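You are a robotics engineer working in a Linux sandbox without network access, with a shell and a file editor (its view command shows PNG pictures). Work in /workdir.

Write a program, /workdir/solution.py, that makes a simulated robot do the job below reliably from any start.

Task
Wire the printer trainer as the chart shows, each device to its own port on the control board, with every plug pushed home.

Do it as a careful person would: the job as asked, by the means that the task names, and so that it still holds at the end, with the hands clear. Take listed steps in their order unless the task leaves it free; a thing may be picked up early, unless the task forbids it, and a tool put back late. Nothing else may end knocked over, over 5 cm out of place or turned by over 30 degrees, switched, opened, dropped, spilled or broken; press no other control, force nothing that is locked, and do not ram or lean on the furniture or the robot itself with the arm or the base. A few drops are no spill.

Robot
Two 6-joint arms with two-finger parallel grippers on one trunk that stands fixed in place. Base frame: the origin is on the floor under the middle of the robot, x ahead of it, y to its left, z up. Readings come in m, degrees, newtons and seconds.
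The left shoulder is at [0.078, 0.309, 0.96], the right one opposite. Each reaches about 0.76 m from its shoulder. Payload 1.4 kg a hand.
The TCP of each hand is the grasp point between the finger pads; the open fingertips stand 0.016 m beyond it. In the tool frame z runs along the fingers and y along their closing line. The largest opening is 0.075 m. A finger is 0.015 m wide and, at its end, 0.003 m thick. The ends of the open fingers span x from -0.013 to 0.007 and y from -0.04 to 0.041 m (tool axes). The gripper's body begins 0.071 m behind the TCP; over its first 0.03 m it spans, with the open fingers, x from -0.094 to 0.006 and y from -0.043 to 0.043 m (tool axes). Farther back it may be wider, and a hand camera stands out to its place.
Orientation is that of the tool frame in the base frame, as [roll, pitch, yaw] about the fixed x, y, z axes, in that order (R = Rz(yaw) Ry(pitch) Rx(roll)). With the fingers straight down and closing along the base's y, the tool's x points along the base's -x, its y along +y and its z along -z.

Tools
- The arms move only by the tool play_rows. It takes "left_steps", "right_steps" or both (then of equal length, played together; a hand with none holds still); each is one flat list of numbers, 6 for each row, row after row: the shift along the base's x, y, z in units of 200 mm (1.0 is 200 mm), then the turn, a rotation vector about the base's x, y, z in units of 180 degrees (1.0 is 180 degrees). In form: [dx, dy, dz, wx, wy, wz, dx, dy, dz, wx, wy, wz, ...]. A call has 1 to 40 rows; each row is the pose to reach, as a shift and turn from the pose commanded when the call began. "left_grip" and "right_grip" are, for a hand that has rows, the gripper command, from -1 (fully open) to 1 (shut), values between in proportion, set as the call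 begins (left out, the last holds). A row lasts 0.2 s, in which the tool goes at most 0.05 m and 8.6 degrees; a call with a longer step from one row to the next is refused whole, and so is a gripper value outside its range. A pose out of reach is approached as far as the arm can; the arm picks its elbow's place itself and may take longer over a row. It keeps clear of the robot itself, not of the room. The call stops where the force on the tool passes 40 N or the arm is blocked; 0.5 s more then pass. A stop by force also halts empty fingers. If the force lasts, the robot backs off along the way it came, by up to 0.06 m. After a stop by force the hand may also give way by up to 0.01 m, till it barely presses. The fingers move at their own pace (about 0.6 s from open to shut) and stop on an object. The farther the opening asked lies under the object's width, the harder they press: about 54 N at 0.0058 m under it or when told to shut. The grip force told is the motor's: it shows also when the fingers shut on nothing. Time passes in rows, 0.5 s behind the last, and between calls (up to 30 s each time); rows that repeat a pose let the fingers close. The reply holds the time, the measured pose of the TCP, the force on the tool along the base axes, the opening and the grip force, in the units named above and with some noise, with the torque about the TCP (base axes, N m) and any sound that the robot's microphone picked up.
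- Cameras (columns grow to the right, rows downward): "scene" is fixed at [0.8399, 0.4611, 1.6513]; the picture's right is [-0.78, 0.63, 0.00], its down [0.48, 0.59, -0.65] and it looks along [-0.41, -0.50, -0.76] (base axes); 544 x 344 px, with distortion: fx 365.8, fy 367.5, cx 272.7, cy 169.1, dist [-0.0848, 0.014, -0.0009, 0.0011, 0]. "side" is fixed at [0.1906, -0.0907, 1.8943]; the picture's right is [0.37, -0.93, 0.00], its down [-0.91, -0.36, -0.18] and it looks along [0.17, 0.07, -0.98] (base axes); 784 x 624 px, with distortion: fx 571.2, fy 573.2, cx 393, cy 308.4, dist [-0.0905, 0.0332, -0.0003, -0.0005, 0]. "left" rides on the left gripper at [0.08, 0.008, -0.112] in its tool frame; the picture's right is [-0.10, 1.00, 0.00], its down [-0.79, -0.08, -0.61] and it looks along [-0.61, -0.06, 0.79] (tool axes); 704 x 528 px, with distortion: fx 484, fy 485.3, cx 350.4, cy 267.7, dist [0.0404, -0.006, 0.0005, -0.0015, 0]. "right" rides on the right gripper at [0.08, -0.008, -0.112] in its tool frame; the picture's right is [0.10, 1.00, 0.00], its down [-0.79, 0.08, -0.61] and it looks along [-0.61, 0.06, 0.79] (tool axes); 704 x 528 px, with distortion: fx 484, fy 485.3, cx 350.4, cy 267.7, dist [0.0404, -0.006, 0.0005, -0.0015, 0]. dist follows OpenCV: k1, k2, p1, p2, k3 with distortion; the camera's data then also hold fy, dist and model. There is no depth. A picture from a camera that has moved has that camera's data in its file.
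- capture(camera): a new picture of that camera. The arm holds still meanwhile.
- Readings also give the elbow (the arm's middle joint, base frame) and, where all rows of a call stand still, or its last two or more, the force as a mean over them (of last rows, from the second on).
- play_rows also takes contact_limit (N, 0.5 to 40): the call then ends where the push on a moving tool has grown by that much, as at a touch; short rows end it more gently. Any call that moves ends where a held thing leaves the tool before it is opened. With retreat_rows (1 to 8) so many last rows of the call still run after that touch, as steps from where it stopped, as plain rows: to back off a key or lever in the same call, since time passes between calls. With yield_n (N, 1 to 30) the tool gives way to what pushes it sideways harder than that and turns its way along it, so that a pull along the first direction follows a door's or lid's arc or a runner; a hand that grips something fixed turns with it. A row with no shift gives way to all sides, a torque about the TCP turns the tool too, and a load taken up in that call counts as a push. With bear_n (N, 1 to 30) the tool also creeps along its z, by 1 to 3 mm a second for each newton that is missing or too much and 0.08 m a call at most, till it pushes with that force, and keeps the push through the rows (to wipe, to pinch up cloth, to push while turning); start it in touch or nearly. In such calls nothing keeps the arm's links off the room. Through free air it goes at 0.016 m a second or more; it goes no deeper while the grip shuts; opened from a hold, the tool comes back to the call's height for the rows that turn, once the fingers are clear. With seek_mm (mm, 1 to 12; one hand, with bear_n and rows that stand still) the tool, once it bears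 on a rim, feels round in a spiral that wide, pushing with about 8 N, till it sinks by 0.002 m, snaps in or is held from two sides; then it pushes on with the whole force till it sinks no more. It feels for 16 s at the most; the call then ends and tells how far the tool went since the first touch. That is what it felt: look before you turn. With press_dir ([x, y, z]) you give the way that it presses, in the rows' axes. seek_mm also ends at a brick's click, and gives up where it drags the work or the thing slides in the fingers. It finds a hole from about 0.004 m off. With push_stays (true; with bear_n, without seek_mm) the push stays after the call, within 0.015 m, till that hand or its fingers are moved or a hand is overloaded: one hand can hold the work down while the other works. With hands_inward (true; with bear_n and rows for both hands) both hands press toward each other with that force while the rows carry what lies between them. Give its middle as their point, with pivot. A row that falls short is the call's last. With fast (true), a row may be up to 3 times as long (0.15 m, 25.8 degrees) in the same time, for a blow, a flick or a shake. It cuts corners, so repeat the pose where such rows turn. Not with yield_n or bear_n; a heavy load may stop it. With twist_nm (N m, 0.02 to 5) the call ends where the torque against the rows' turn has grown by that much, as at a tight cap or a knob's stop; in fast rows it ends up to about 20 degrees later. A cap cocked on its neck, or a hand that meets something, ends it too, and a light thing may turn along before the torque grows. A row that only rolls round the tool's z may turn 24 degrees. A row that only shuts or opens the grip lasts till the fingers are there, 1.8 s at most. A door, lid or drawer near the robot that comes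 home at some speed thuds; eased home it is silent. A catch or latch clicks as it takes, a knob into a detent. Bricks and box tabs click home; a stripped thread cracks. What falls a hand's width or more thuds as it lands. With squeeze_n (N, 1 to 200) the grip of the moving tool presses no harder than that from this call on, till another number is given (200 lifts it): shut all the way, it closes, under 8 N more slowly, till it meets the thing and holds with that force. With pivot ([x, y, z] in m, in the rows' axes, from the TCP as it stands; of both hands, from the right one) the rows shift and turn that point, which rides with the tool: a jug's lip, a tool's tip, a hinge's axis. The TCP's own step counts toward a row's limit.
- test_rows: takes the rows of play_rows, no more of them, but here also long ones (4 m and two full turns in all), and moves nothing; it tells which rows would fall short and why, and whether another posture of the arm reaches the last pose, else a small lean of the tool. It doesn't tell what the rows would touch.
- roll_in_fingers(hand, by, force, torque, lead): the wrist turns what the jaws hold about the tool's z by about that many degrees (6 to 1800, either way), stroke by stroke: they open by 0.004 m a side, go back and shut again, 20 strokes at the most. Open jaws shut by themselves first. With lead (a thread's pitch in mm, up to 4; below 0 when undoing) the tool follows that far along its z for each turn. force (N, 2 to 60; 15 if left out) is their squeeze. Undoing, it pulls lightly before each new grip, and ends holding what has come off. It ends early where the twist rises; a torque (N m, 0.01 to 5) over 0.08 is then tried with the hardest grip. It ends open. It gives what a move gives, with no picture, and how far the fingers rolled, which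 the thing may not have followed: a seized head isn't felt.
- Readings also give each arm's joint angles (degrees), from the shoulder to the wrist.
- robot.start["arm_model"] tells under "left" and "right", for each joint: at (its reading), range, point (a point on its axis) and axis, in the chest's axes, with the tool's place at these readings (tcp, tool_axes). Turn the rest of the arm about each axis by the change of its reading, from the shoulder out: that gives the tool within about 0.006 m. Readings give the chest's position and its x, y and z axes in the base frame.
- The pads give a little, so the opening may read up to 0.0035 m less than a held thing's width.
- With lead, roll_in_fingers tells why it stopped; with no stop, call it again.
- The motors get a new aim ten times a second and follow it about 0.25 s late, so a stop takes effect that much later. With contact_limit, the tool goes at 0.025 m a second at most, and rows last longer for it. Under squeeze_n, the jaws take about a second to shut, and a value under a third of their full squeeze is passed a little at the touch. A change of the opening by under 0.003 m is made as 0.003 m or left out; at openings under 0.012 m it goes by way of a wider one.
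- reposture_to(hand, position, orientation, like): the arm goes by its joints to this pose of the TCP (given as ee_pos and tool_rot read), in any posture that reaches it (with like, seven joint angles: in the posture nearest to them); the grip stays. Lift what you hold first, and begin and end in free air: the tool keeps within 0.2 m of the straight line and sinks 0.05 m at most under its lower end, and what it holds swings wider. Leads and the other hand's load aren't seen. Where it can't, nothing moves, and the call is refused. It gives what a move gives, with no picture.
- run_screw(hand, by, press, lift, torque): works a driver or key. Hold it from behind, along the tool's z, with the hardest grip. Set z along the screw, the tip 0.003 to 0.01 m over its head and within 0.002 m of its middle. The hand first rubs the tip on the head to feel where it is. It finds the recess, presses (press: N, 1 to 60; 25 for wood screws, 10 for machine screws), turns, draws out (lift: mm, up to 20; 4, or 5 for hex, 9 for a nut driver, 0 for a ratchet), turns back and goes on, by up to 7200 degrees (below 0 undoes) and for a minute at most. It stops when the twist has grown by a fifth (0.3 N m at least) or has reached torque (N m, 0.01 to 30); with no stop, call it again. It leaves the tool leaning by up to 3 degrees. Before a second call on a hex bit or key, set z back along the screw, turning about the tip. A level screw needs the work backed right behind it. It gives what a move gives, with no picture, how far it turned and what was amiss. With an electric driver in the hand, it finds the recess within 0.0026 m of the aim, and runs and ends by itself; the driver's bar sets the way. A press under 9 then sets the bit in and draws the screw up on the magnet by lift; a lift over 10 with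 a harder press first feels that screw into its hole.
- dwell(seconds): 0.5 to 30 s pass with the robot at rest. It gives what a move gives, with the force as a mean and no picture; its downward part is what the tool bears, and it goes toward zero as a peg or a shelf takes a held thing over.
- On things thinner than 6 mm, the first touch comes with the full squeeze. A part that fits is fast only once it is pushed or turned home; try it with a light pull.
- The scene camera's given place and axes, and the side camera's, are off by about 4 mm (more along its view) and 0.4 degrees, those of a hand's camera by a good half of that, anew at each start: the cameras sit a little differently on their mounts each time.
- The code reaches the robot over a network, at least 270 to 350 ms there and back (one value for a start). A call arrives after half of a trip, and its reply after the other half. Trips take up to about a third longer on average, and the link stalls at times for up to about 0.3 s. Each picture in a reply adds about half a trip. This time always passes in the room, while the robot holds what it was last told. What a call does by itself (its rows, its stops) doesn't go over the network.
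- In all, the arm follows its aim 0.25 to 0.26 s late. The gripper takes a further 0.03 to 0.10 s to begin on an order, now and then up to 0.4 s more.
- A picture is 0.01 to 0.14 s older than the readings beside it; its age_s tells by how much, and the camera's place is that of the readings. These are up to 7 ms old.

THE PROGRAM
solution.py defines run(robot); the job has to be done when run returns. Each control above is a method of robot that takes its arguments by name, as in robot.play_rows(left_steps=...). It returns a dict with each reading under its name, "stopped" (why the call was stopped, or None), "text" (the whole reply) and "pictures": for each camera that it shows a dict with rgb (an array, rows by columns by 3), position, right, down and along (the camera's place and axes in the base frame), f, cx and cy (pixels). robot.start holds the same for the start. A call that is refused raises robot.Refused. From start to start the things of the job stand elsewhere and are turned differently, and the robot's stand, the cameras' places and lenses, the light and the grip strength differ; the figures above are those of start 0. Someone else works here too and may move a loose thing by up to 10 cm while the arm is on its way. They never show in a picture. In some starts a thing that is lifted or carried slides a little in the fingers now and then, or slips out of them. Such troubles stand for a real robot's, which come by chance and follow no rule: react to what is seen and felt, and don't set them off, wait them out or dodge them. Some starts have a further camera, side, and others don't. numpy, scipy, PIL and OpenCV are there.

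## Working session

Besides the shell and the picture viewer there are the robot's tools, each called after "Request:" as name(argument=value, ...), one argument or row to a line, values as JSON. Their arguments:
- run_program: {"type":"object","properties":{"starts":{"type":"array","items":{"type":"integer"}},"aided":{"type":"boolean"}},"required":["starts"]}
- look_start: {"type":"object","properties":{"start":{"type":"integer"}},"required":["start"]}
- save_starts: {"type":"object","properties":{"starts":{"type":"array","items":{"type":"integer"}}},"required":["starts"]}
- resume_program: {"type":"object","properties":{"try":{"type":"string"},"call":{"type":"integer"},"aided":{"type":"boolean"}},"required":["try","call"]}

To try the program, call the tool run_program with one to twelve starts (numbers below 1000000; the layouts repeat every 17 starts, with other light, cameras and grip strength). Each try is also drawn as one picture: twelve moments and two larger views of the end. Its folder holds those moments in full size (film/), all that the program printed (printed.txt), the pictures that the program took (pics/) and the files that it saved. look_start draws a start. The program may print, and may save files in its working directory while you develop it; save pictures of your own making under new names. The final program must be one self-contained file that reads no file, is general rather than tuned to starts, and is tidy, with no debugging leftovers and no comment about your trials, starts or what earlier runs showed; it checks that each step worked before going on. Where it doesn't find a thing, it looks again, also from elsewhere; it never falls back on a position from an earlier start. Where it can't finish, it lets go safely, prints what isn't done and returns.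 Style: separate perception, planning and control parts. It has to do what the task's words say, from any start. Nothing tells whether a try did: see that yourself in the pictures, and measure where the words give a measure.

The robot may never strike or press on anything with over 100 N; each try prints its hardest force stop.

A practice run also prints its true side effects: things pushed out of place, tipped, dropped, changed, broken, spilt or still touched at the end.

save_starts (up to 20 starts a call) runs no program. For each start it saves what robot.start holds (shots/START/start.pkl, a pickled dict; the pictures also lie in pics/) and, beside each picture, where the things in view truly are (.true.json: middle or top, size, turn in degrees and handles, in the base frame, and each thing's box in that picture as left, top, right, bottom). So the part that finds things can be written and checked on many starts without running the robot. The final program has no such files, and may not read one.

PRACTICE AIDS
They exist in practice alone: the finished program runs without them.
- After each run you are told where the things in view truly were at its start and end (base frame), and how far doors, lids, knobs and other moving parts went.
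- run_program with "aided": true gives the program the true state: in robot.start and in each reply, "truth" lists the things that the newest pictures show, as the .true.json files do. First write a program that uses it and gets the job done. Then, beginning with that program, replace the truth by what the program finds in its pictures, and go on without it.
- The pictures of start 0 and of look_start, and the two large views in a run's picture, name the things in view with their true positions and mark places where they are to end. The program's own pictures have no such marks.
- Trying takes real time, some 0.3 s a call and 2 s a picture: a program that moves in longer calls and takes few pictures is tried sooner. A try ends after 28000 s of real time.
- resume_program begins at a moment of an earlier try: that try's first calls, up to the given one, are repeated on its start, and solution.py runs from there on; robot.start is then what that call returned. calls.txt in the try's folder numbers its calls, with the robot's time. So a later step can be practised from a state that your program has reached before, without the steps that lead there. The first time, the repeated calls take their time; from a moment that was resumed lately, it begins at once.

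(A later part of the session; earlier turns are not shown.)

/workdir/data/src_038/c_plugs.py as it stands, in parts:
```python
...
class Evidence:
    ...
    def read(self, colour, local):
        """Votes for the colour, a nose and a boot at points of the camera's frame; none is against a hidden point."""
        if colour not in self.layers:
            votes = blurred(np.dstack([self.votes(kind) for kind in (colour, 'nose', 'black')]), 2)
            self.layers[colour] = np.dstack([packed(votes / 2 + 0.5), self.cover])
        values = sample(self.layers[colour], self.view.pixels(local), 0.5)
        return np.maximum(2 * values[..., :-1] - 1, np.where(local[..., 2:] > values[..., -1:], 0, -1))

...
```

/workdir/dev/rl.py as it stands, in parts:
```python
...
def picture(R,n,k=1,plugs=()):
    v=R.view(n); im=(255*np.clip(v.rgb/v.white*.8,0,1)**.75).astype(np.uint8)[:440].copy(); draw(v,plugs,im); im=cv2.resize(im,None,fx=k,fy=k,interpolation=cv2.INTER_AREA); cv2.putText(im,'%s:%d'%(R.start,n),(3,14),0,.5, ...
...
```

```bash
cd /workdir && cat src/e_planning.py | sed -n 1,290p
```

```text
# ====================================================================================== PLANNING
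# ---------------------------------------------------------------------------------------- free room

PARTITION = -0.56  # the hands keep left of this y
STAND = np.array([0.14, 0.845])  # the robot's own stand reaches to this x and z of the base frame
HAND_BULK = np.r_[grid(np.linspace(-94, 6, 6), np.linspace(-43, 43, 5), [-71]), grid([-94, 6], [-43, 0, 43], [-101]),
                  grid([64, 96], [-22, 0, 22], [-96, -128]), grid([-100, -44, 12], [-55, 0, 55], [-140, -210])] * MM
PALM, CAMERA = np.array([[[-94, -43, -250], [6, 43, -71]], [[0, -22, -250], [96, 22, -96]]]) * MM
FINGERTIPS, FINGER_SHANKS = np.array([16, 9, 2]) * MM, np.array([-6, -14, -26, -40, -55]) * MM
LOOKING_GAP = 13 * MM  # hides little of a picture and cannot pinch a cable


def finger_points(gap, heights, count):
    """Points on both faces of both fingers, at these values of the tool's z."""
    thick, back = (np.interp(-heights, -FINGER[:, 0], FINGER[:, k]) for k in (1, 2))
    return np.concatenate([np.c_[FINGER_EDGE + part * (back - FINGER_EDGE), side * (gap / 2 + face * thick), heights]
                           for part, side, face in grid(np.linspace(0, 1, count), [-1, 1], [0, 1])])


def finger_sweep(opening, width):
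    """Points that the fingertips pass through as they close on a thing of this width."""
    return np.concatenate([finger_points(gap, FINGERTIPS, 3) for gap in np.linspace(opening, width + 6 * MM, 3)])


class Room:
    """Where one arm can go."""

    def __init__(self, calibration, relief, spare=4 * DEG):
        self.calibration, self.relief = calibration, relief
        self.spare = spare  # of each joint's travel

    def clearance(self, tools, gap):
        """How far the hand could sink from these poses."""
        bulk = carry(tools, HAND_BULK)
        heights = [self.relief.clearance(carry(tools, finger_points(gap, FINGERTIPS, 4)), 2 * MM).min(-1),
                   self.relief.clearance(carry(tools, finger_points(gap, FINGER_SHANKS, 6)), 4 * MM).min(-1) - 2 * MM,
                   self.relief.clearance(bulk, 12 * MM).min(-1) - 10 * MM]
        return np.where(bulk[..., 1].min(-1) > PARTITION, np.min(heights, 0), -1)

    def arm_clear(self, q):
        """Whether the arm's links are clear of the room, and its hand of the robot's stand and shoulder."""
        kinematics = self.calibration.kinematics
        skeleton = kinematics.skeleton(q)
        hand = carry(kinematics.forward(q), np.r_[HAND_BULK, finger_points(45 * MM, FINGERTIPS[:1], 2)])
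        joints = carry(inv(self.calibration.place()), skeleton[..., 1:, :])
        return (((joints[..., 1] > PARTITION + 0.04) & (self.relief.clearance(joints, 0.05) > 0.05)).all(-1)
                & (norm(np.maximum(hand[..., ::2] - STAND, 0), axis=-1).min(-1) > 0.045)
                & (norm(hand - skeleton[..., :1, :], axis=-1).min(-1) > 0.06))

    def strain(self, tools):
        """Cost of tool poses: it grows toward the joints' limits, and is infinite out of reach."""
        q = self.calibration.posture(tools, margin=self.spare)
        reached, q = ~np.isnan(q[..., 0]), np.nan_to_num(q)
        low, high = self.calibration.kinematics.limits
        spare = np.minimum(np.minimum(q - low, high - q).min(-1), (q[..., 2] - 20 * DEG) / 2)
        return np.where(reached & self.arm_clear(q), 1.5 * ramp(spare, 16 * DEG, 3 * DEG) ** 2, np.inf)

    def hidden(self, tools, points):
        """Whether something stands between the hand's camera and each point."""
        ways = unit((tools @ self.calibration.mount())[:, :3, 3] - points)
        line = points[:, None] + ways[:, None] * np.arange(24, 80, 5)[:, None] * MM
        return self.relief.clearance(line, 4 * MM).min(1) < 0


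# ---------------------------------------------------------------------------------------- paths

FREE_HEIGHT, CARRYING_HEIGHT, HANGING_HEIGHT = 0.16, 0.125, 0.33


def tether(frames, anchor):
    """Cost of carrying a plug to these poses while the anchor socket holds its lead's other end."""
    if anchor is None:
        return 0
    bend = 30 * MM
    ends, root = (plug_tail(frame) - bend * frame[..., :3, 2] for frame in (frames, seated(anchor)))
    span = norm(ends - root + (CARRYING_HEIGHT - plug_middle(frames)[..., 2:]) * UP, axis=-1) + 2 * bend
    return np.where(span < CABLE_LENGTH - 15 * MM, 2.5 * ramp(span, CABLE_LENGTH - 65 * MM, CABLE_LENGTH - 15 * MM), np.inf)


def bent(kinematics, q, places):
    """Postures near q with the pinch at these places; the tool tilts only where a joint has no more travel."""
    low, high = kinematics.limits + [[2 * DEG], [-2 * DEG]]
    low[2] = LEAST_ELBOW
    goal, weights = pose(places, kinematics.forward(q)[:, :3, :3]), np.repeat([1, 0.04], 3)
    for _ in range(12):
        miss = offset(goal, kinematics.forward(q) @ pose(PINCH)) * weights
        slope, free = kinematics.jacobian(q, PINCH) * weights[:, None], np.ones(q.shape, bool)
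        for _ in range(2):
            moving = np.swapaxes(slope, 1, 2) * free[..., None]
            step = np.linalg.solve(moving @ np.swapaxes(moving, 1, 2) + 1e-5 * np.eye(6), moving @ miss[..., None])[..., 0]
            free &= ~((q <= low) & (step < 0) | (q >= high) & (step > 0))
        q = np.clip(q + step / np.maximum(abs(step).max(1, keepdims=True) / 0.25, 1), low, high)
    return q


def plan_path(room, start, goal, height, gap):
    """Postures that lead straight up to a height, across, and straight down to the goal."""
    kinematics, trainer = room.calibration.kinematics, room.calibration.place()
    ends = (kinematics.forward(np.array([start, goal])) @ pose(PINCH))[:, :3, 3]
    middle = carry(inv(trainer), ends).mean(0)
    options = []
    for extra, detour in ((0, 0), (0, 0.08), (0.04, 0.04), (0.04, 0.16), (0.1, 0.1), (0.1, 0.24)):
        tops = np.maximum(ends, [-9, -9, TABLE_HEIGHT + height + extra])
        places, progress = [], []
        for end, top, part in zip(ends, tops, (0, 1)):
            count = int(np.ceil((top - end)[2] / 0.022))
            places.append(np.linspace(end, top, count + 1)[1:])
            progress.append(np.full(count, part))
        count = 1 + int(max(norm(tops[1] - tops[0]) / 0.036, abs(goal - start).max() / 0.11))
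        parts = np.arange(1, count + 1) / count
        aside = trainer[:3, :3] @ unit(([-0.3, 0, 0] - middle) * [1, 1, 0]) * detour
        across = tops[0] + np.outer(parts, tops[1] - tops[0]) + np.outer(np.sin(parts * np.pi), aside)
        places = np.r_[places[0], across, places[1][-2::-1]]
        progress = np.r_[progress[0], parts, progress[1][1:]]
        path = bent(kinematics, start + np.outer(progress, goal - start), places)
        crossing = path[(progress > 0) & (progress < 1)]
        free = (room.clearance(room.calibration.tool(crossing), gap) * room.arm_clear(crossing)).min() if count > 1 else 1
        options.append((free, path))
        if free > 0.03:
            break
    free, path = max(options, key=lambda option: option[0])
    if free <= 0:
        raise Setback('there is no clear way for the hand')
    return np.r_[path[abs(path - goal).max(1) > 0.3 * DEG], [goal]]


# ---------------------------------------------------------------------------------------- views

VIEWPOINTS = grid(np.arange(-0.2, 0.21, 0.05), np.arange(-0.45, 0.46, 0.05), [0.14, 0.19],
                  np.arange(-120, 121, 30) * DEG, np.array([-35, -12, 8, 28]) * DEG)


def plan_view(room, blank, spots, earlier, posture, facing=UP):
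    """The posture whose picture tells most of the spots that the earlier ones have not; also its worth.

    blank is a view of this arm's camera, with the fingers masked; the spots are best seen from where they are facing.
    """
    tools = pose(VIEWPOINTS[:, :3], hand_turn(*VIEWPOINTS[:, 3:].T))
    tools = tools[norm(VIEWPOINTS[:, :2] - np.median(spots[:, :2], 0), axis=1) < 0.4]
    tools = tools[room.strain(tools) < 1]
    tools = tools[room.clearance(tools, LOOKING_GAP) > 0.045]
    if not len(tools):
        return None, 0.0
    cameras = tools @ room.calibration.mount()
    middle = cv2.erode(packed(blank.clear), np.ones((41, 41), np.uint8))
    toward = cameras[:, None, :3, 3] - spots
    ways = unit(toward)
    worth = sample(middle, blank.pixels(carry(inv(cameras), spots))) * (0.25 / norm(toward, axis=-1)) ** 1.3
    worth *= ramp(ways @ facing, 0.2, 0.8)
    for reach in (15 * MM, 35 * MM):
        worth *= np.where(room.relief.clearance(spots + reach * ways) > 0, 1, 0.3)
    for sight in earlier:
        angle = np.arccos(np.clip((ways * unit(sight.eye - spots)).sum(-1), -1, 1))
        worth *= np.where(sight.shows(spots), 0.8 * ramp(angle, 3 * DEG, 45 * DEG), 1)
    landmarks = np.array([socket.mouth for pair in make_connections() for socket in pair] + list(corners(*PLATE)[1::2]))
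    shown = sample(middle, blank.pixels(carry(inv(cameras), landmarks))).sum(1)
    postures = room.calibration.posture(tools)
    worth = worth.mean(1) * (0.6 + 0.4 * ramp(shown, 0, 4)) * np.exp(-0.08 * abs(postures - posture).max(1))
    return postures[worth.argmax()], worth.max()


def draw_spots(places, weights, count=100):
    """Places drawn evenly by their weights."""
    total = np.cumsum(weights)
    return places[np.searchsorted(total, (np.arange(count) + 0.5) / count * total[-1])]


# ---------------------------------------------------------------------------------------- seats

SEATING_ANGLES, SEATING_RANGE = np.array([15, 21, 28, 37]) * DEG, np.array([3, 36]) * DEG
SEATING_COSTS = np.array([0.3, 0, 0.5, 1.5])


def pinched(colour, angle, sideways, bend=0):
    """A hold as it is aimed for."""
    return Hold(colour, PINCH + 4.5 * MM * about(1, angle)[:, 2], angle, sideways, bend=bend * (not sideways))


def bends_away(hold, tools):
    """Whether the held plug's lead bends away from the robot; its free end then does not stay on the bare table."""
    return hold.bend * tools[..., 0, 1] > 0


class Entry:
    """How a held plug goes into its seat corner first, which finds the hole from millimetres away."""

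    def __init__(self, hold, seat):
        upright = shifted(seat @ inv(hold.frame()), NOSE_LENGTH * UP)
        ahead = unit(upright[:3, 0] * [1, 1, 0]) * (-1 if hold.angle > 5 * DEG else 1)
        aside = np.cross(UP, ahead)
        self.ways = ways = np.array([ahead, aside * np.sign(aside @ [-1, -0.1, 0])])  # to that corner of the hole
        halves = abs(ways @ seat[:3, :3]) @ nose_box(hold.colour)[1]
        corner = pose(seat[:3, 3] + halves @ ways)
        tilts = np.outer(np.linspace(1, 0, 7), np.arcsin(0.9 * MM / halves) @ np.cross(UP, ways))
        self.tools = corner @ pose(turn=rotation(tilts)) @ inv(corner) @ upright  # as it is stood up on the corner
        self.corner = (inv(upright) @ corner)[:3, 3]  # in the tool frame
        self.landing = shifted(self.tools[0], -np.minimum(halves + 0.3 * MM, 4.5 * MM) @ ways)


def plan_seat(room, hold, sockets, start, shunned=()):
    """The best way to push a held plug into one of the sockets: (cost, socket, the plug's pose there)."""
    options = list(itertools.product(sockets, (np.pi / 2, -np.pi / 2)))
    seats = np.array([seated(*option) for option in options])
    tools = seats @ inv(hold.frame())
    landings = np.array([Entry(hold, seat).landing for seat in seats])
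    costs = room.strain(tools) + room.strain(shifted(landings, 0.025 * UP)) + 12 * norm(seats[:, :3, 3] - start, axis=1)
    costs += np.where(np.minimum(*room.clearance(np.array([tools, landings]), hold.width())) > 0, 0, np.inf)
    costs += 0.8 * room.hidden(landings, seats[:, :3, 3]) + 4 * bends_away(hold, tools)
    costs += [0.7 * sum(np.allclose(seat, other) for other in shunned) for seat in seats]
    return costs.min(), options[costs.argmin()][0], seats[costs.argmin()]


def plan_sweep(room, hold, seat, count):
    """Two tool poses between which the held plug's nose brushes over a mouth; the way differs with the count."""
    upright = shifted(seat @ inv(hold.frame()), (NOSE_LENGTH + 1.5 * MM) * UP)
    ways = level(np.roll([0, 90, 180, 270, 45, 225, 135, 315], -count) * DEG)
    ends = shifted(np.broadcast_to(upright, (2, 8, 4, 4)), np.array([-ways, ways]) * 17 * MM)
    usable = (np.isfinite(room.strain(ends)) & (room.clearance(ends, hold.width()) > 0)).all(0)
    return ends[:, usable.argmax()] if usable.any() else None


def plan_tipping(room, hold, sockets, start):
    """To which angle a held plug had best be tipped: (cost of seating it then, socket, angle)."""
    plans = [plan_seat(room, hold.turned(angle), sockets, start) for angle in SEATING_ANGLES]
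    costs = np.array([plan[0] for plan in plans]) + SEATING_COSTS
    best = costs.argmin()
    return costs[best] + np.minimum(costs[:3] - min(costs[best], 99), 1.5).mean(), plans[best][1], SEATING_ANGLES[best]


# ---------------------------------------------------------------------------------------- pivots

@dataclass
class Wall:
    """A spot on an upright face of the trainer, to push a plug's lip against; fields may hold many."""
    spot: np.ndarray
    normal: np.ndarray
    slide: np.ndarray  # how far the lip may go above and below the spot
    heading: np.ndarray  # of the hand
    stoop: np.ndarray  # how far the hand may lean toward the wall

    def __getitem__(self, index):
        return Wall(*(field[index] for field in vars(self).values()))

    def lean(self, start, angle):
        """The hand's lean when a plug has been tipped from one angle to another: first it stands up, then the hand."""
        return np.maximum(-np.clip(start - 42 * DEG, 0, self.stoop), np.minimum(26 * DEG - angle, 10 * DEG))

    def against(self, hold, angle):
        """Tool poses with the lip of the held plug, swivelled to an angle, on the spot."""
        return pose(self.spot, hand_turn(self.heading, self.lean(hold.angle, angle))) @ pose(-hold.lip(angle))

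    def apart(self, tool, hold, angle):
        return (carry(tool, hold.lip(np.atleast_1d(angle))) - self.spot) @ self.normal


def make_walls():
    motors = [MOTOR + device.mouth * [0, 1, 0] for _, device in make_connections() if device.colour == 'black']
    rows = []
    for box, slide in [(PLATE, 2.5 * MM), (BOARD, 2 * MM)] + [(motor, 4 * MM) for motor in motors]:
        (near, right, _), (far, left, top) = box
        xs, ys = (np.linspace(low + 14 * MM, high - 14 * MM, round((high - low) / (20 * MM)))
                  for low, high in ((near, far), (right, left)))
        rows += [grid(x, y, [top - 2.4 * slide], [way], [slide], np.array([-15, 0, 15]) * DEG, np.array([24, 35]) * DEG)
                 for x, y, way in ((xs, [left], np.pi / 2), (xs, [right], -np.pi / 2), ([far], ys, 0), ([near], ys, np.pi))]
    rows = np.vstack(rows)
    rows = rows[norm(rows[:, :3] - SWITCH.mean(0), axis=1) > 48 * MM]
    return Wall(rows[:, :3], level(rows[:, 3]), rows[:, 4], rows[:, 3] + rows[:, 5], rows[:, 6])


WALLS = make_walls()


def plan_pivot(room, hold, angle, start, socket, anchor, crowding, bias):
    """The best spot for tipping a held plug to an angle on its way to a socket: (cost, wall)."""
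    ways, lip = level(WALLS.heading), hold.lip(hold.angle)
    first, last = (shifted(WALLS.against(hold, stage), ways * back) for stage, back in ((hold.angle, 7 * MM), (angle, 1 * MM)))
    lever = (first[:, :3, :3] @ (SWIVEL - lip))[:, 2]
    costs = room.strain(first) + room.strain(last) + bias(first) + 20 * (1 - (ways * WALLS.normal).sum(1))
    costs += 8 * norm(WALLS.spot - start, axis=1) + 2 * norm(WALLS.spot - socket.mouth, axis=1)
    costs += ramp(lever, 15 * MM, 0) * np.interp(WALLS.slide, [2 * MM, 4 * MM], [5, 2]) + 1.5 * (WALLS.slide < 2.2 * MM)
    costs += tether(first @ hold.frame(), anchor) + 2.5 * (hold.sideways and hold.colour == 'black') * (WALLS.slide < 3 * MM)
    usable = np.flatnonzero(np.isfinite(costs))
    walls, first, last = WALLS[usable], first[usable], last[usable]
    run_up = walls.spot[:, None] + grid(np.arange(6, 40, 6), [-8, 0, 8], [-2]) * MM @ np.swapaxes(about(2, walls.heading), 1, 2)
    hand = np.minimum(*(room.clearance(tools, hold.width()) for tools in (first, last)))
    plug = room.relief.clearance(carry(first, Plug(hold.colour, hold.frame()).solid())).min(1)
    free = np.min([hand, plug + 3 * MM, room.relief.clearance(run_up[:, 3:9]).min(1)], 0)
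    costs[usable] += np.where(free > 0, 2 * ramp(free, 4 * MM, 0) + 3 * crowding(run_up).mean(1), np.inf)
```

```bash
cd /workdir && cat src/e_planning.py | sed -n 290,540p
```

```text
    costs[usable] += np.where(free > 0, 2 * ramp(free, 4 * MM, 0) + 3 * crowding(run_up).mean(1), np.inf)
    return costs.min(), WALLS[costs.argmin()]


# ---------------------------------------------------------------------------------------- grasps

def relaying_cost(plug, sockets):
    """Cost of having to bring a plug elsewhere and take it anew."""
    return 6 + 12 * min(norm(socket.mouth - plug.middle()) for socket in sockets)


@dataclass
class Grasp:
    tool: np.ndarray
    hold: Hold
    opening: float
    cost: float
    by_cable: bool

    def above(self, height):
        """The tool's pose before it, drawn back as steeply as the fingers' plane allows."""
        return shifted(self.tool, height * unit(UP - self.tool[2, 1] * self.tool[:3, 1]))


class Outlook:
    """What it will cost one arm to get a plug into one of the sockets, by how it has taken hold of it."""
    ANGLES = np.array([15, 23, 31]) * DEG

    def __init__(self, room, plug, sockets, anchor):
        start = plug.middle()
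        self.relaying = relaying_cost(plug, sockets)
        self.direct, self.pivoted = {}, {}
        for sideways in (False, True):
            seats = [plan_seat(room, pinched(plug.colour, angle, sideways, plug.bend), sockets, start) for angle in self.ANGLES]
            self.direct[sideways] = np.array([seat[0] for seat in seats]) + [0.8, 0.5, 0.8]
            hold = pinched(plug.colour, 75 * DEG, sideways, plug.bend)
            cost, socket, angle = plan_tipping(room, hold, sockets, start)
            more, _ = plan_pivot(room, hold, angle, start, socket, anchor, lambda points: 0 * points[..., 0], lambda tools: 0)
            self.pivoted[sideways] = cost + 0.3 + 0.7 * more

    def cost(self, angle, sideways):
        nearest = abs(angle[:, None] - self.ANGLES).argmin(1)
        direct = np.where(sideways, self.direct[True][nearest], self.direct[False][nearest])
        pivoted = np.where(sideways, self.pivoted[True], self.pivoted[False]) + 2.5 * ramp(angle, 78 * DEG, 100 * DEG)
        costs = np.select([angle < 12 * DEG, angle < 33 * DEG, angle < 100 * DEG], [np.inf, direct, pivoted], np.inf)
        return np.minimum(costs, self.relaying + ramp(abs(abs(angle) - 75 * DEG), 15 * DEG, 75 * DEG))


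def hand_turns(frame):
    """Ways of holding the hand over a long thing with this pose; also their leans and rolls."""
    flat = frame[:3, 2] if abs(frame[2, 2]) < 0.85 else frame[:3, 0]
    lattice = grid(bearing(flat) + np.arange(0, 360, 12) * DEG, np.arange(-35, 36, 10) * DEG, np.arange(-30, 31, 15) * DEG)
    return hand_turn(*lattice.T), lattice[:, 1], lattice[:, 2]


def brushing(tools, gap, course):
    """How surely the hand, coming down to these poses, would push a plug away by its cable (0 to 1)."""
    points = (course[:, None] - np.arange(0, 0.05, 0.008)[:, None] * UP).reshape(-1, 3)
    local = carry(inv(tools), points)
    x, y, z = np.moveaxis(local, -1, 0)
    thick, back = (np.interp(-z, -FINGER[:, 0], FINGER[:, k]) for k in (1, 2))
    across = abs(y) - gap / 2
    depths = [np.min([FINGER[0, 0] - z, FINGER_EDGE - x, x - back, across, thick - across], 0) + 2 * MM]
    depths += [np.minimum(local - low, high - local).min(-1) + 8 * MM for low, high in (PALM, CAMERA)]
    touch = ramp(np.max(depths, 0), -3 * MM, 3 * MM) * (1 + ramp(np.max(depths[1:], 0), 10 * MM, 50 * MM))
    return (touch.reshape(len(tools), len(course), -1).max(2) * np.exp(-np.arange(len(course)) * Trail.STEP / 0.3)).max(1)


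def plan_grasp(room, plug, course, outlook, crowding, bias, cable=None):
    """The best grasp of a plug by its body, or by the stretch of its cable with the given pose; else None.

    bias(tools) adds costs of the caller's own.
    """
    frame = plug.frame if cable is None else cable
    turns, leans, rolls = hand_turns(frame)
    axes = np.swapaxes(turns, 1, 2) @ frame[:3, :3]
    skew, faces = np.arcsin(np.minimum(abs(axes[:, 1, 2]), 1)), abs(axes[:, 1, :2])
    angle, sideways = np.arctan2(axes[:, 0, 2], axes[:, 2, 2]), faces[:, 0] > faces[:, 1]
    # A plug that is twisted till the fingers meet it across its diagonal jams there.
    diagonal = np.arctan2(PLUG_THICKNESS, plug_width(plug.colour))
    twist = np.arctan2(faces.min(1), faces.max(1)) / np.where(sideways, np.pi / 2 - diagonal, diagonal) * (cable is None)
    if cable is None:
        middle, width, depth = plug.middle(), plug_width(plug.colour), 7.5 * MM
        tools = pose(middle, turns) @ pose(-PINCH - 4.5 * MM * about(1, angle)[..., 2])
        costs = outlook.cost(angle, sideways) + 0.5 * sideways
    else:
        width, depth = 2 * CABLE_RADIUS, 6.5 * MM
        tools = pose(cable[:3, 3], turns) @ pose([2 * MM, 0, -6 * MM])
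        costs = outlook.relaying + 1.5 + 30 * norm(cable[:3, 3] - plug.middle()) + ramp(abs(abs(angle) - 80 * DEG), 0, 60 * DEG)
    costs = costs + (skew / (20 * DEG)) ** 2 + (twist / 0.5) ** 2 + abs(rolls) + 0.3 * abs(leans - 15 * DEG)
    usable = np.flatnonzero((skew < 27 * DEG) & (twist < 0.75))
    costs[usable] += room.strain(tools[usable])
    usable = usable[np.isfinite(costs[usable])]
    grasps = []
    spans = abs(axes[usable, 1]) @ [PLUG_THICKNESS, width, BODY_LENGTH / 2] if cable is None else width
    for opening in width + np.array([24, 16, 9]) * MM if len(usable) else ():
        extra = 2 * ramp((opening - spans) / 2, 10 * MM, 1 * MM) ** 2
        lift = np.maximum(1 * MM - np.minimum(*(room.clearance(tools[usable], gap) for gap in (opening, width + 3 * MM))), 0)
        lifted = shifted(tools[usable], lift[:, None] * UP)
        total = (costs[usable] + extra + np.where(lift < depth, 1.5 * ramp(lift, depth - 4 * MM, depth), np.inf)
                 + room.strain(shifted(lifted, [0, 0, 0.035])) + bias(lifted)
                 + 4 * crowding(carry(lifted, finger_sweep(opening, width))).mean(1) + 2.5 * brushing(lifted, opening, course))
        best, index = total.argmin(), usable[total.argmin()]
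        hold = replace(pinched(plug.colour, angle[index], bool(sideways[index]), plug.bend),
                       middle=carry(inv(lifted[best]), [plug.middle()])[0] * [1, 0, 1])
        grasps.append(Grasp(lifted[best], hold, opening, total[best], cable is not None))
    return min((grasp for grasp in grasps if np.isfinite(grasp.cost)), key=lambda grasp: grasp.cost, default=None)


def plan_unplugging(room, socket, crowding, bias):
    """The best grasp of a seated plug; the room is to be without that plug."""
    grasps = []
    for sideways, (angle, extra) in itertools.product((False, True), zip(SEATING_ANGLES, SEATING_COSTS)):
        hold = pinched(socket.colour, angle, sideways)
        cost, _, seat = plan_seat(room, hold, [socket], socket.mouth)
        tool, opening = seat @ inv(hold.frame()), hold.width() + 14 * MM
        cost += extra + sideways + np.sum(bias(tool[None])) + 8 * crowding(carry(tool, finger_sweep(opening, hold.width()))).mean()
        grasps.append(Grasp(tool, hold, opening, cost, False))
    return min(grasps, key=lambda grasp: grasp.cost)


def cable_stretches(course):
    """Poses of stretches of a cable near its plug, with z toward the plug."""
    if len(course) < 18:
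        return []
    ways = unit(course[:-2] - course[2:])
    return pose(course[1:-1], plug_turn(bearing(ways), np.arcsin(-ways[:, 2])))[[1, 3, 5, 8, 11, 15]]


@dataclass
class Rake:
    """Tool poses along which the shut fingertips draw a cable, and so its plug, toward open ground."""
    tools: np.ndarray
    push: float  # on the ground
    cost: float


def plan_rake(room, course, bias):
    """The best way to rake a plug by the course of its cable; else None."""
    index, direction, length, *turns = grid(np.arange(3, 13, 3), np.arange(0, 360, 30) * DEG, [0.05, 0.09], np.arange(-120, 121, 30) * DEG,
                                            np.array([-35, -15, 10]) * DEG, np.array([-25, 0, 25]) * DEG).T
    index, ways = index.astype(int), level(direction)
    points, along = course[index], unit(course[index + 1] - course[index - 1])
    tools = pose(points - 17 * MM * ways - 12 * MM * UP, hand_turn(*turns)) @ pose([1.5 * MM, 0, -FINGER[0, 0]])
    goal = [-0.05, 0.25 * np.sign(course[0, 1]), 0]
    costs = (2 * (ways * along).sum(1) ** 2 + 0.05 * index + 0.5 * abs(turns[2]) + bias(tools)
             + 15 * (norm(points + length[:, None] * ways - goal, axis=1) - norm(points - goal, axis=1) + 0.09))
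    costs += room.strain(shifted(tools, 12 * MM * UP))
    usable = np.argsort(costs)[:min(np.isfinite(costs).sum(), 1200)]
    if not len(usable):
        return None
    strokes = np.linspace(0, 1, 9)[:, None, None] * (length[:, None] * ways)[usable]
    tools = shifted(np.broadcast_to(tools[usable], (9, len(usable), 4, 4)), strokes)
    lift = np.maximum(-room.clearance(tools, 0).min(0), 0)
    tools = shifted(tools, lift[:, None] * UP)
    depth = points[usable, 2] - carry(tools[0], finger_points(0, FINGERTIPS[:1], 2))[..., 2].min(1)
    costs = costs[usable] + room.strain(tools[-1]) + np.where(depth > 0.5 * MM, 0, np.inf)
    best = costs.argmin()
    return Rake(tools[:, best], 3.0 * (depth[best] < 6 * MM), costs[best]) if np.isfinite(costs[best]) else None


# ---------------------------------------------------------------------------------------- places to set a plug down

def plan_touch(room, hold, tool, anchor, crowding, bias):
    """The tool's pose, turned as it is, with the held plug's nose on a bare flat spot nearby; also the spot's height."""
    tip = carry(tool, [hold.tip()])[0]
    spots = grid(np.arange(-0.2, 0.15, 0.008), np.arange(-0.32, 0.32, 0.008), [0])
    spots[:, 2] = -room.relief.clearance(spots)
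    rings = spots[:, None] + np.concatenate([level(np.arange(8) * np.pi / 4) * radius for radius in (6 * MM, 14 * MM)])
    bare = (abs(room.relief.clearance(rings)).max(1) < 1 * MM) & (~within(spots, PLATE) | (spots[:, 0] < 0))
    spots, rings = spots[bare], rings[bare]
    tools = shifted(pose(spots - tip) @ tool, 1 * MM * UP)
    fingers = carry(tools, finger_points(hold.width(), FINGERTIPS, 4))[..., 2].min(1) - spots[:, 2]
    costs = room.strain(tools) + 12 * norm(spots - tip, axis=1) + 5 * crowding(rings + 2 * MM * UP).mean(1) + bias(tools)
    costs += tether(tools @ hold.frame(), anchor) + np.where(room.clearance(tools, hold.width()) > fingers - 1 * MM, 0, np.inf)
    if not np.isfinite(costs).any():
        raise Setback('there is no bare spot to gauge the plug on')
    return tools[costs.argmin()], spots[costs.argmin(), 2]


def taking_cost(takers, spots, directions):
    """How hard it is for the best of the takers (rooms) to grasp plugs that lie on the spots, noses toward the directions."""
    headings = directions + np.pi + np.array([[-20], [0], [20]]) * DEG
    grasps = pose(spots + 2 * MM * UP, hand_turn(headings, 5 * DEG)) @ pose(-PINCH)
    costs = [np.minimum(taker.strain(grasps) + 9 * (taker.clearance(grasps, 32 * MM) < -2 * MM), 1.5).sum(0) for taker in takers]
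    return 2 * np.min(costs, 0) if takers else 0


def plan_rest(room, hold, start, takers, sockets, anchor, crowding, bias):
    """The tool's pose for laying a held plug where one of the takers (rooms) can grasp it well; else None."""
    spots = grid(np.arange(-0.172, 0.17, 0.02), np.arange(-0.38, 0.39, 0.02), [0])
    floors = -room.relief.clearance(spots)
    flat = (-room.relief.clearance(spots, 16 * MM) < floors + 1 * MM) & (floors < BOARD[1, 2] + 1 * MM)
    spots = spots + (floors + PLUG_THICKNESS / 2 + 1 * MM)[:, None] * UP
    costs = (6 * norm(spots - start, axis=1) + 6 * np.min([norm(spots - socket.mouth, axis=1) for socket in sockets], 0)
             + 4 * crowding(spots[:, None] + grid(*[np.arange(-24, 25, 8)] * 2, [-4]) * MM).mean(1)
             + 2.5 * ramp(spots[:, 0], -0.12, -0.18) + 1.5 * ~within(spots, PLATE, 15 * MM) * within(spots, PLATE))
    index, directions = grid(np.flatnonzero(flat), np.arange(0, 360, 20) * DEG).T
    spots, costs, ways = spots[index.astype(int)], costs[index.astype(int)], level(directions)
    if anchor is None:
        loop = spots[:, None] + grid([-0.1, -0.17], [-0.045, 0.045], [0]) @ np.swapaxes(about(2, directions), 1, 2)
        costs += (3 * ~within(loop, TABLE) + 0.8 * within(loop, PLATE) + 3 * (room.relief.clearance(loop, 0.02) < -0.07)).sum(1)
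    else:
        costs += 1 - (ways * unit(spots - anchor.mouth)).sum(1)
    lean = np.clip(np.sign(hold.angle) * np.pi / 2 - hold.angle, -35 * DEG, 25 * DEG)
    tools = pose(spots, hand_turn(directions + np.pi * (hold.angle > 0), lean)) @ pose(-hold.middle)
    costs += room.strain(tools) + bias(tools) + tether(tools @ hold.frame(), anchor)
    usable = np.argsort(costs)[:min(np.isfinite(costs).sum(), 3500)]
    if not len(usable):
        return None
    tools, spots, directions = tools[usable], spots[usable], directions[usable]
    solid = Plug(hold.colour, hold.frame()).solid()
    lift = 1 * MM - np.minimum(room.clearance(tools, 28 * MM), room.relief.clearance(carry(tools, solid)).min(1))
    costs = costs[usable] + 150 * np.maximum(lift, 0)
    costs += taking_cost(takers, spots, directions)
    return shifted(tools[costs.argmin()], max(lift[costs.argmin()], 0) * UP)


def plan_layout(room, goal, takers, device, used, crowding):
    """How to bring a plug near a posture so that its lead's other end comes to lie before the trainer.

    Gives postures from high up, where that end hangs free, down to over the goal; also the spot for that end.
    """
    kinematics, calibration, tool = room.calibration.kinematics, room.calibration, room.calibration.tool(goal)
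    pinch, asides = carry(tool, [PINCH])[0], np.array([-60, -20, 20, 60]) * MM
    spots = grid(np.array([-175, -190, -155]) * MM, pinch[1] + asides, [7 * MM])
    asides = spots[:, 1] - pinch[1]
    # The hanging end keeps to the side where the cable leaves the fingers, and trails the hand as it lands.
    tops = spots * [1, 1, 0] + [-0.013, 0, HANGING_HEIGHT] + np.outer(0.3 * asides, [0, 1, 0]) - 0.05 * unit(np.cross(tool[:3, 1], UP))
    places = np.linspace(tops, pinch + 45 * MM * UP, 10).reshape(-1, 3)
    paths = start = np.tile(goal, (len(places), 1))
    for _ in range(2):
        misses = places - carry(calibration.tool(paths), [PINCH])[:, 0]
        paths = bent(kinematics, start, carry(kinematics.forward(paths), [PINCH])[:, 0] + misses @ calibration.place()[:3, :3].T)
    paths = paths.reshape(10, -1, 6)
    tools = calibration.tool(paths)
    costs = (taking_cost(takers, spots, np.pi - np.sign(asides) * 65 * DEG) + (abs(asides) < 0.03) + 30 * abs(spots[:, 0] + 0.175)
             + 8 * norm(spots - device.mouth, axis=1) + 30 * norm(carry(tools[0], [PINCH])[:, 0] - tops, axis=1)
             + 3 * crowding(spots[:, None] + grid(*[np.arange(-24, 25, 8)] * 2, [-3]) * MM).mean(1)
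             + 2 * (room.relief.clearance(spots, 12 * MM) < 0) + sum(2 * ramp(norm(spots - spot, axis=1), 0.045, 0) for spot in used))
    costs += np.where((room.arm_clear(paths) & (room.clearance(tools, LOOKING_GAP) > 0)).all(0), 0, np.inf)
    if not np.isfinite(costs).any():
        raise Setback('the lead cannot be laid out')
    return paths[:, costs.argmin()], spots[costs.argmin()]
```

```bash
cd /workdir && python3 dev/rl.py 3 0.75 038_56 784 786 788 828 830 832 873 875 877
```

```text
Traceback (most recent call last):
  File "/workdir/dev/rl.py", line 28, in <module>
    else: ims.append(picture(R,int(a),k))
                     ~~~~~~~^^^^^^^^^^^^
  File "/workdir/dev/rl.py", line 23, in picture
    v=R.view(n); im=(255*np.clip(v.rgb/v.white*.8,0,1)**.75).astype(np.uint8)[:440].copy(); draw(v,plugs,im); im=cv2.resize(im,None,fx=k,fy=k,interpolation=cv2.INTER_AREA); cv2.putText(im,'%s:%d'%(R.start,n),(3,14),0,.5,(255,255,0),1); return im
  File "/workdir/dev/rl.py", line 16, in view
    e=s.entry(n); f=s.F[n]; d=json.load(open(f[:-3]+'json')); d['rgb']=np.array(Image.open(f).convert('RGB')); v=View(d); v.raw=v.pose
  File "/workdir/dev/rl.py", line 10, in entry
    def entry(s,n): return s.L[s.idx[n]]
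                               ~~~~~^^^
KeyError: 784
```

View /workdir/pics/m1.png

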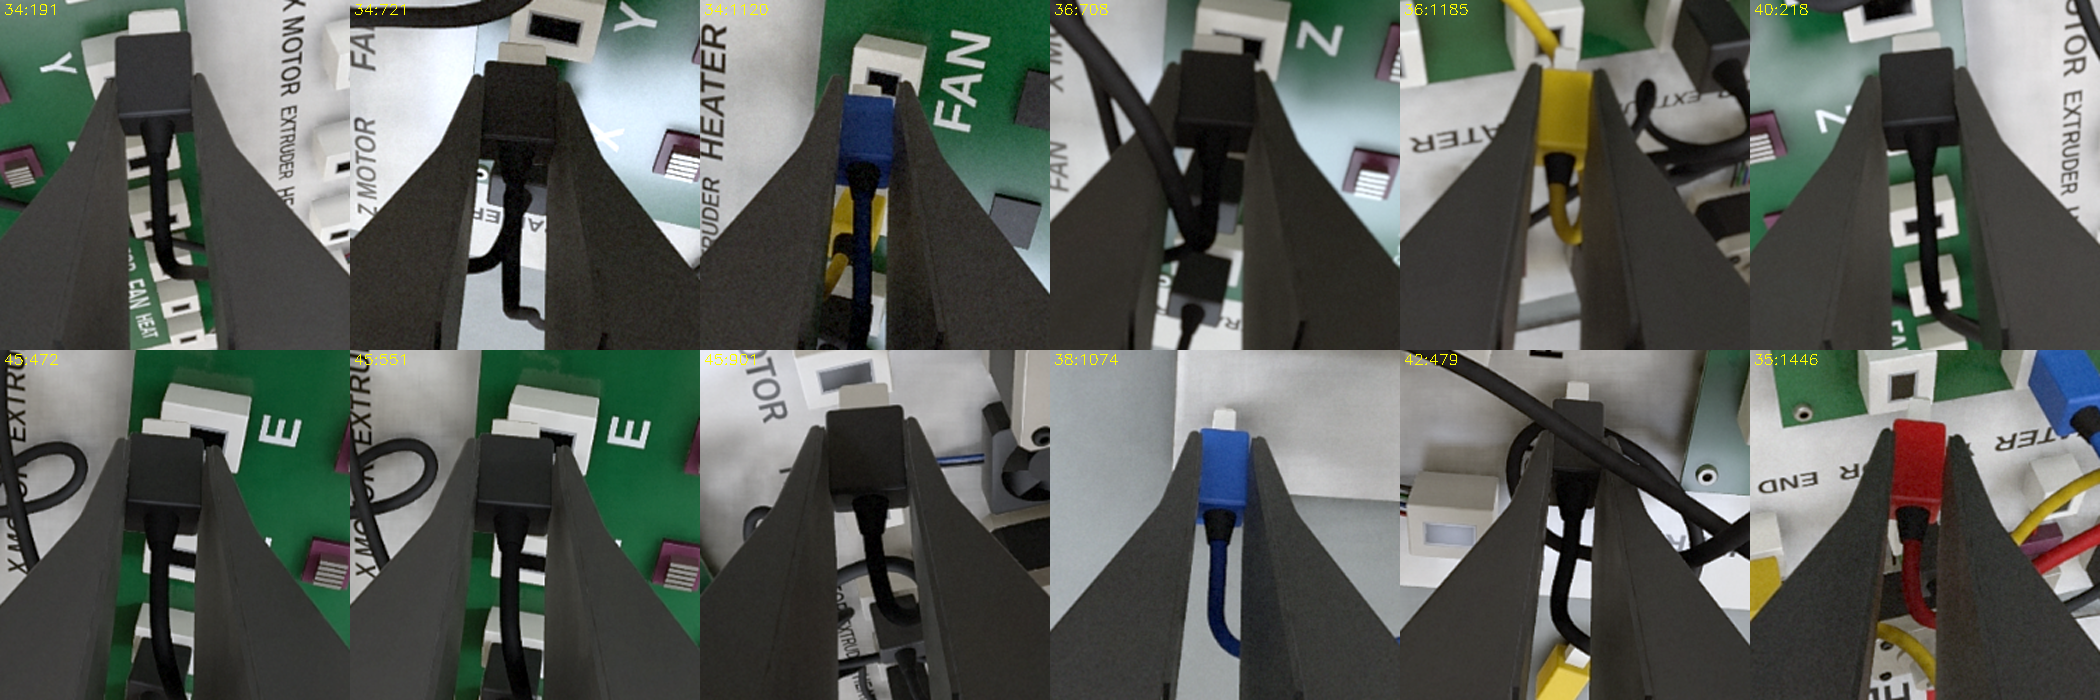

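```bash
cd /workdir && python3 - <<'E'
s=open('dev/rl.py').read()
s=s.replace("else: ims.append(picture(R,int(a),k))","else: ims.append(picture(R,min((n for n in R.idx if n in R.F),key=lambda n:abs(n-int(a))),k))")
open('dev/rl.py','w').write(s)
E
python3 dev/rl.py 3 0.75 038_56 785 787 789 829 831 833 874 876 878
```

```text
(no output)
```

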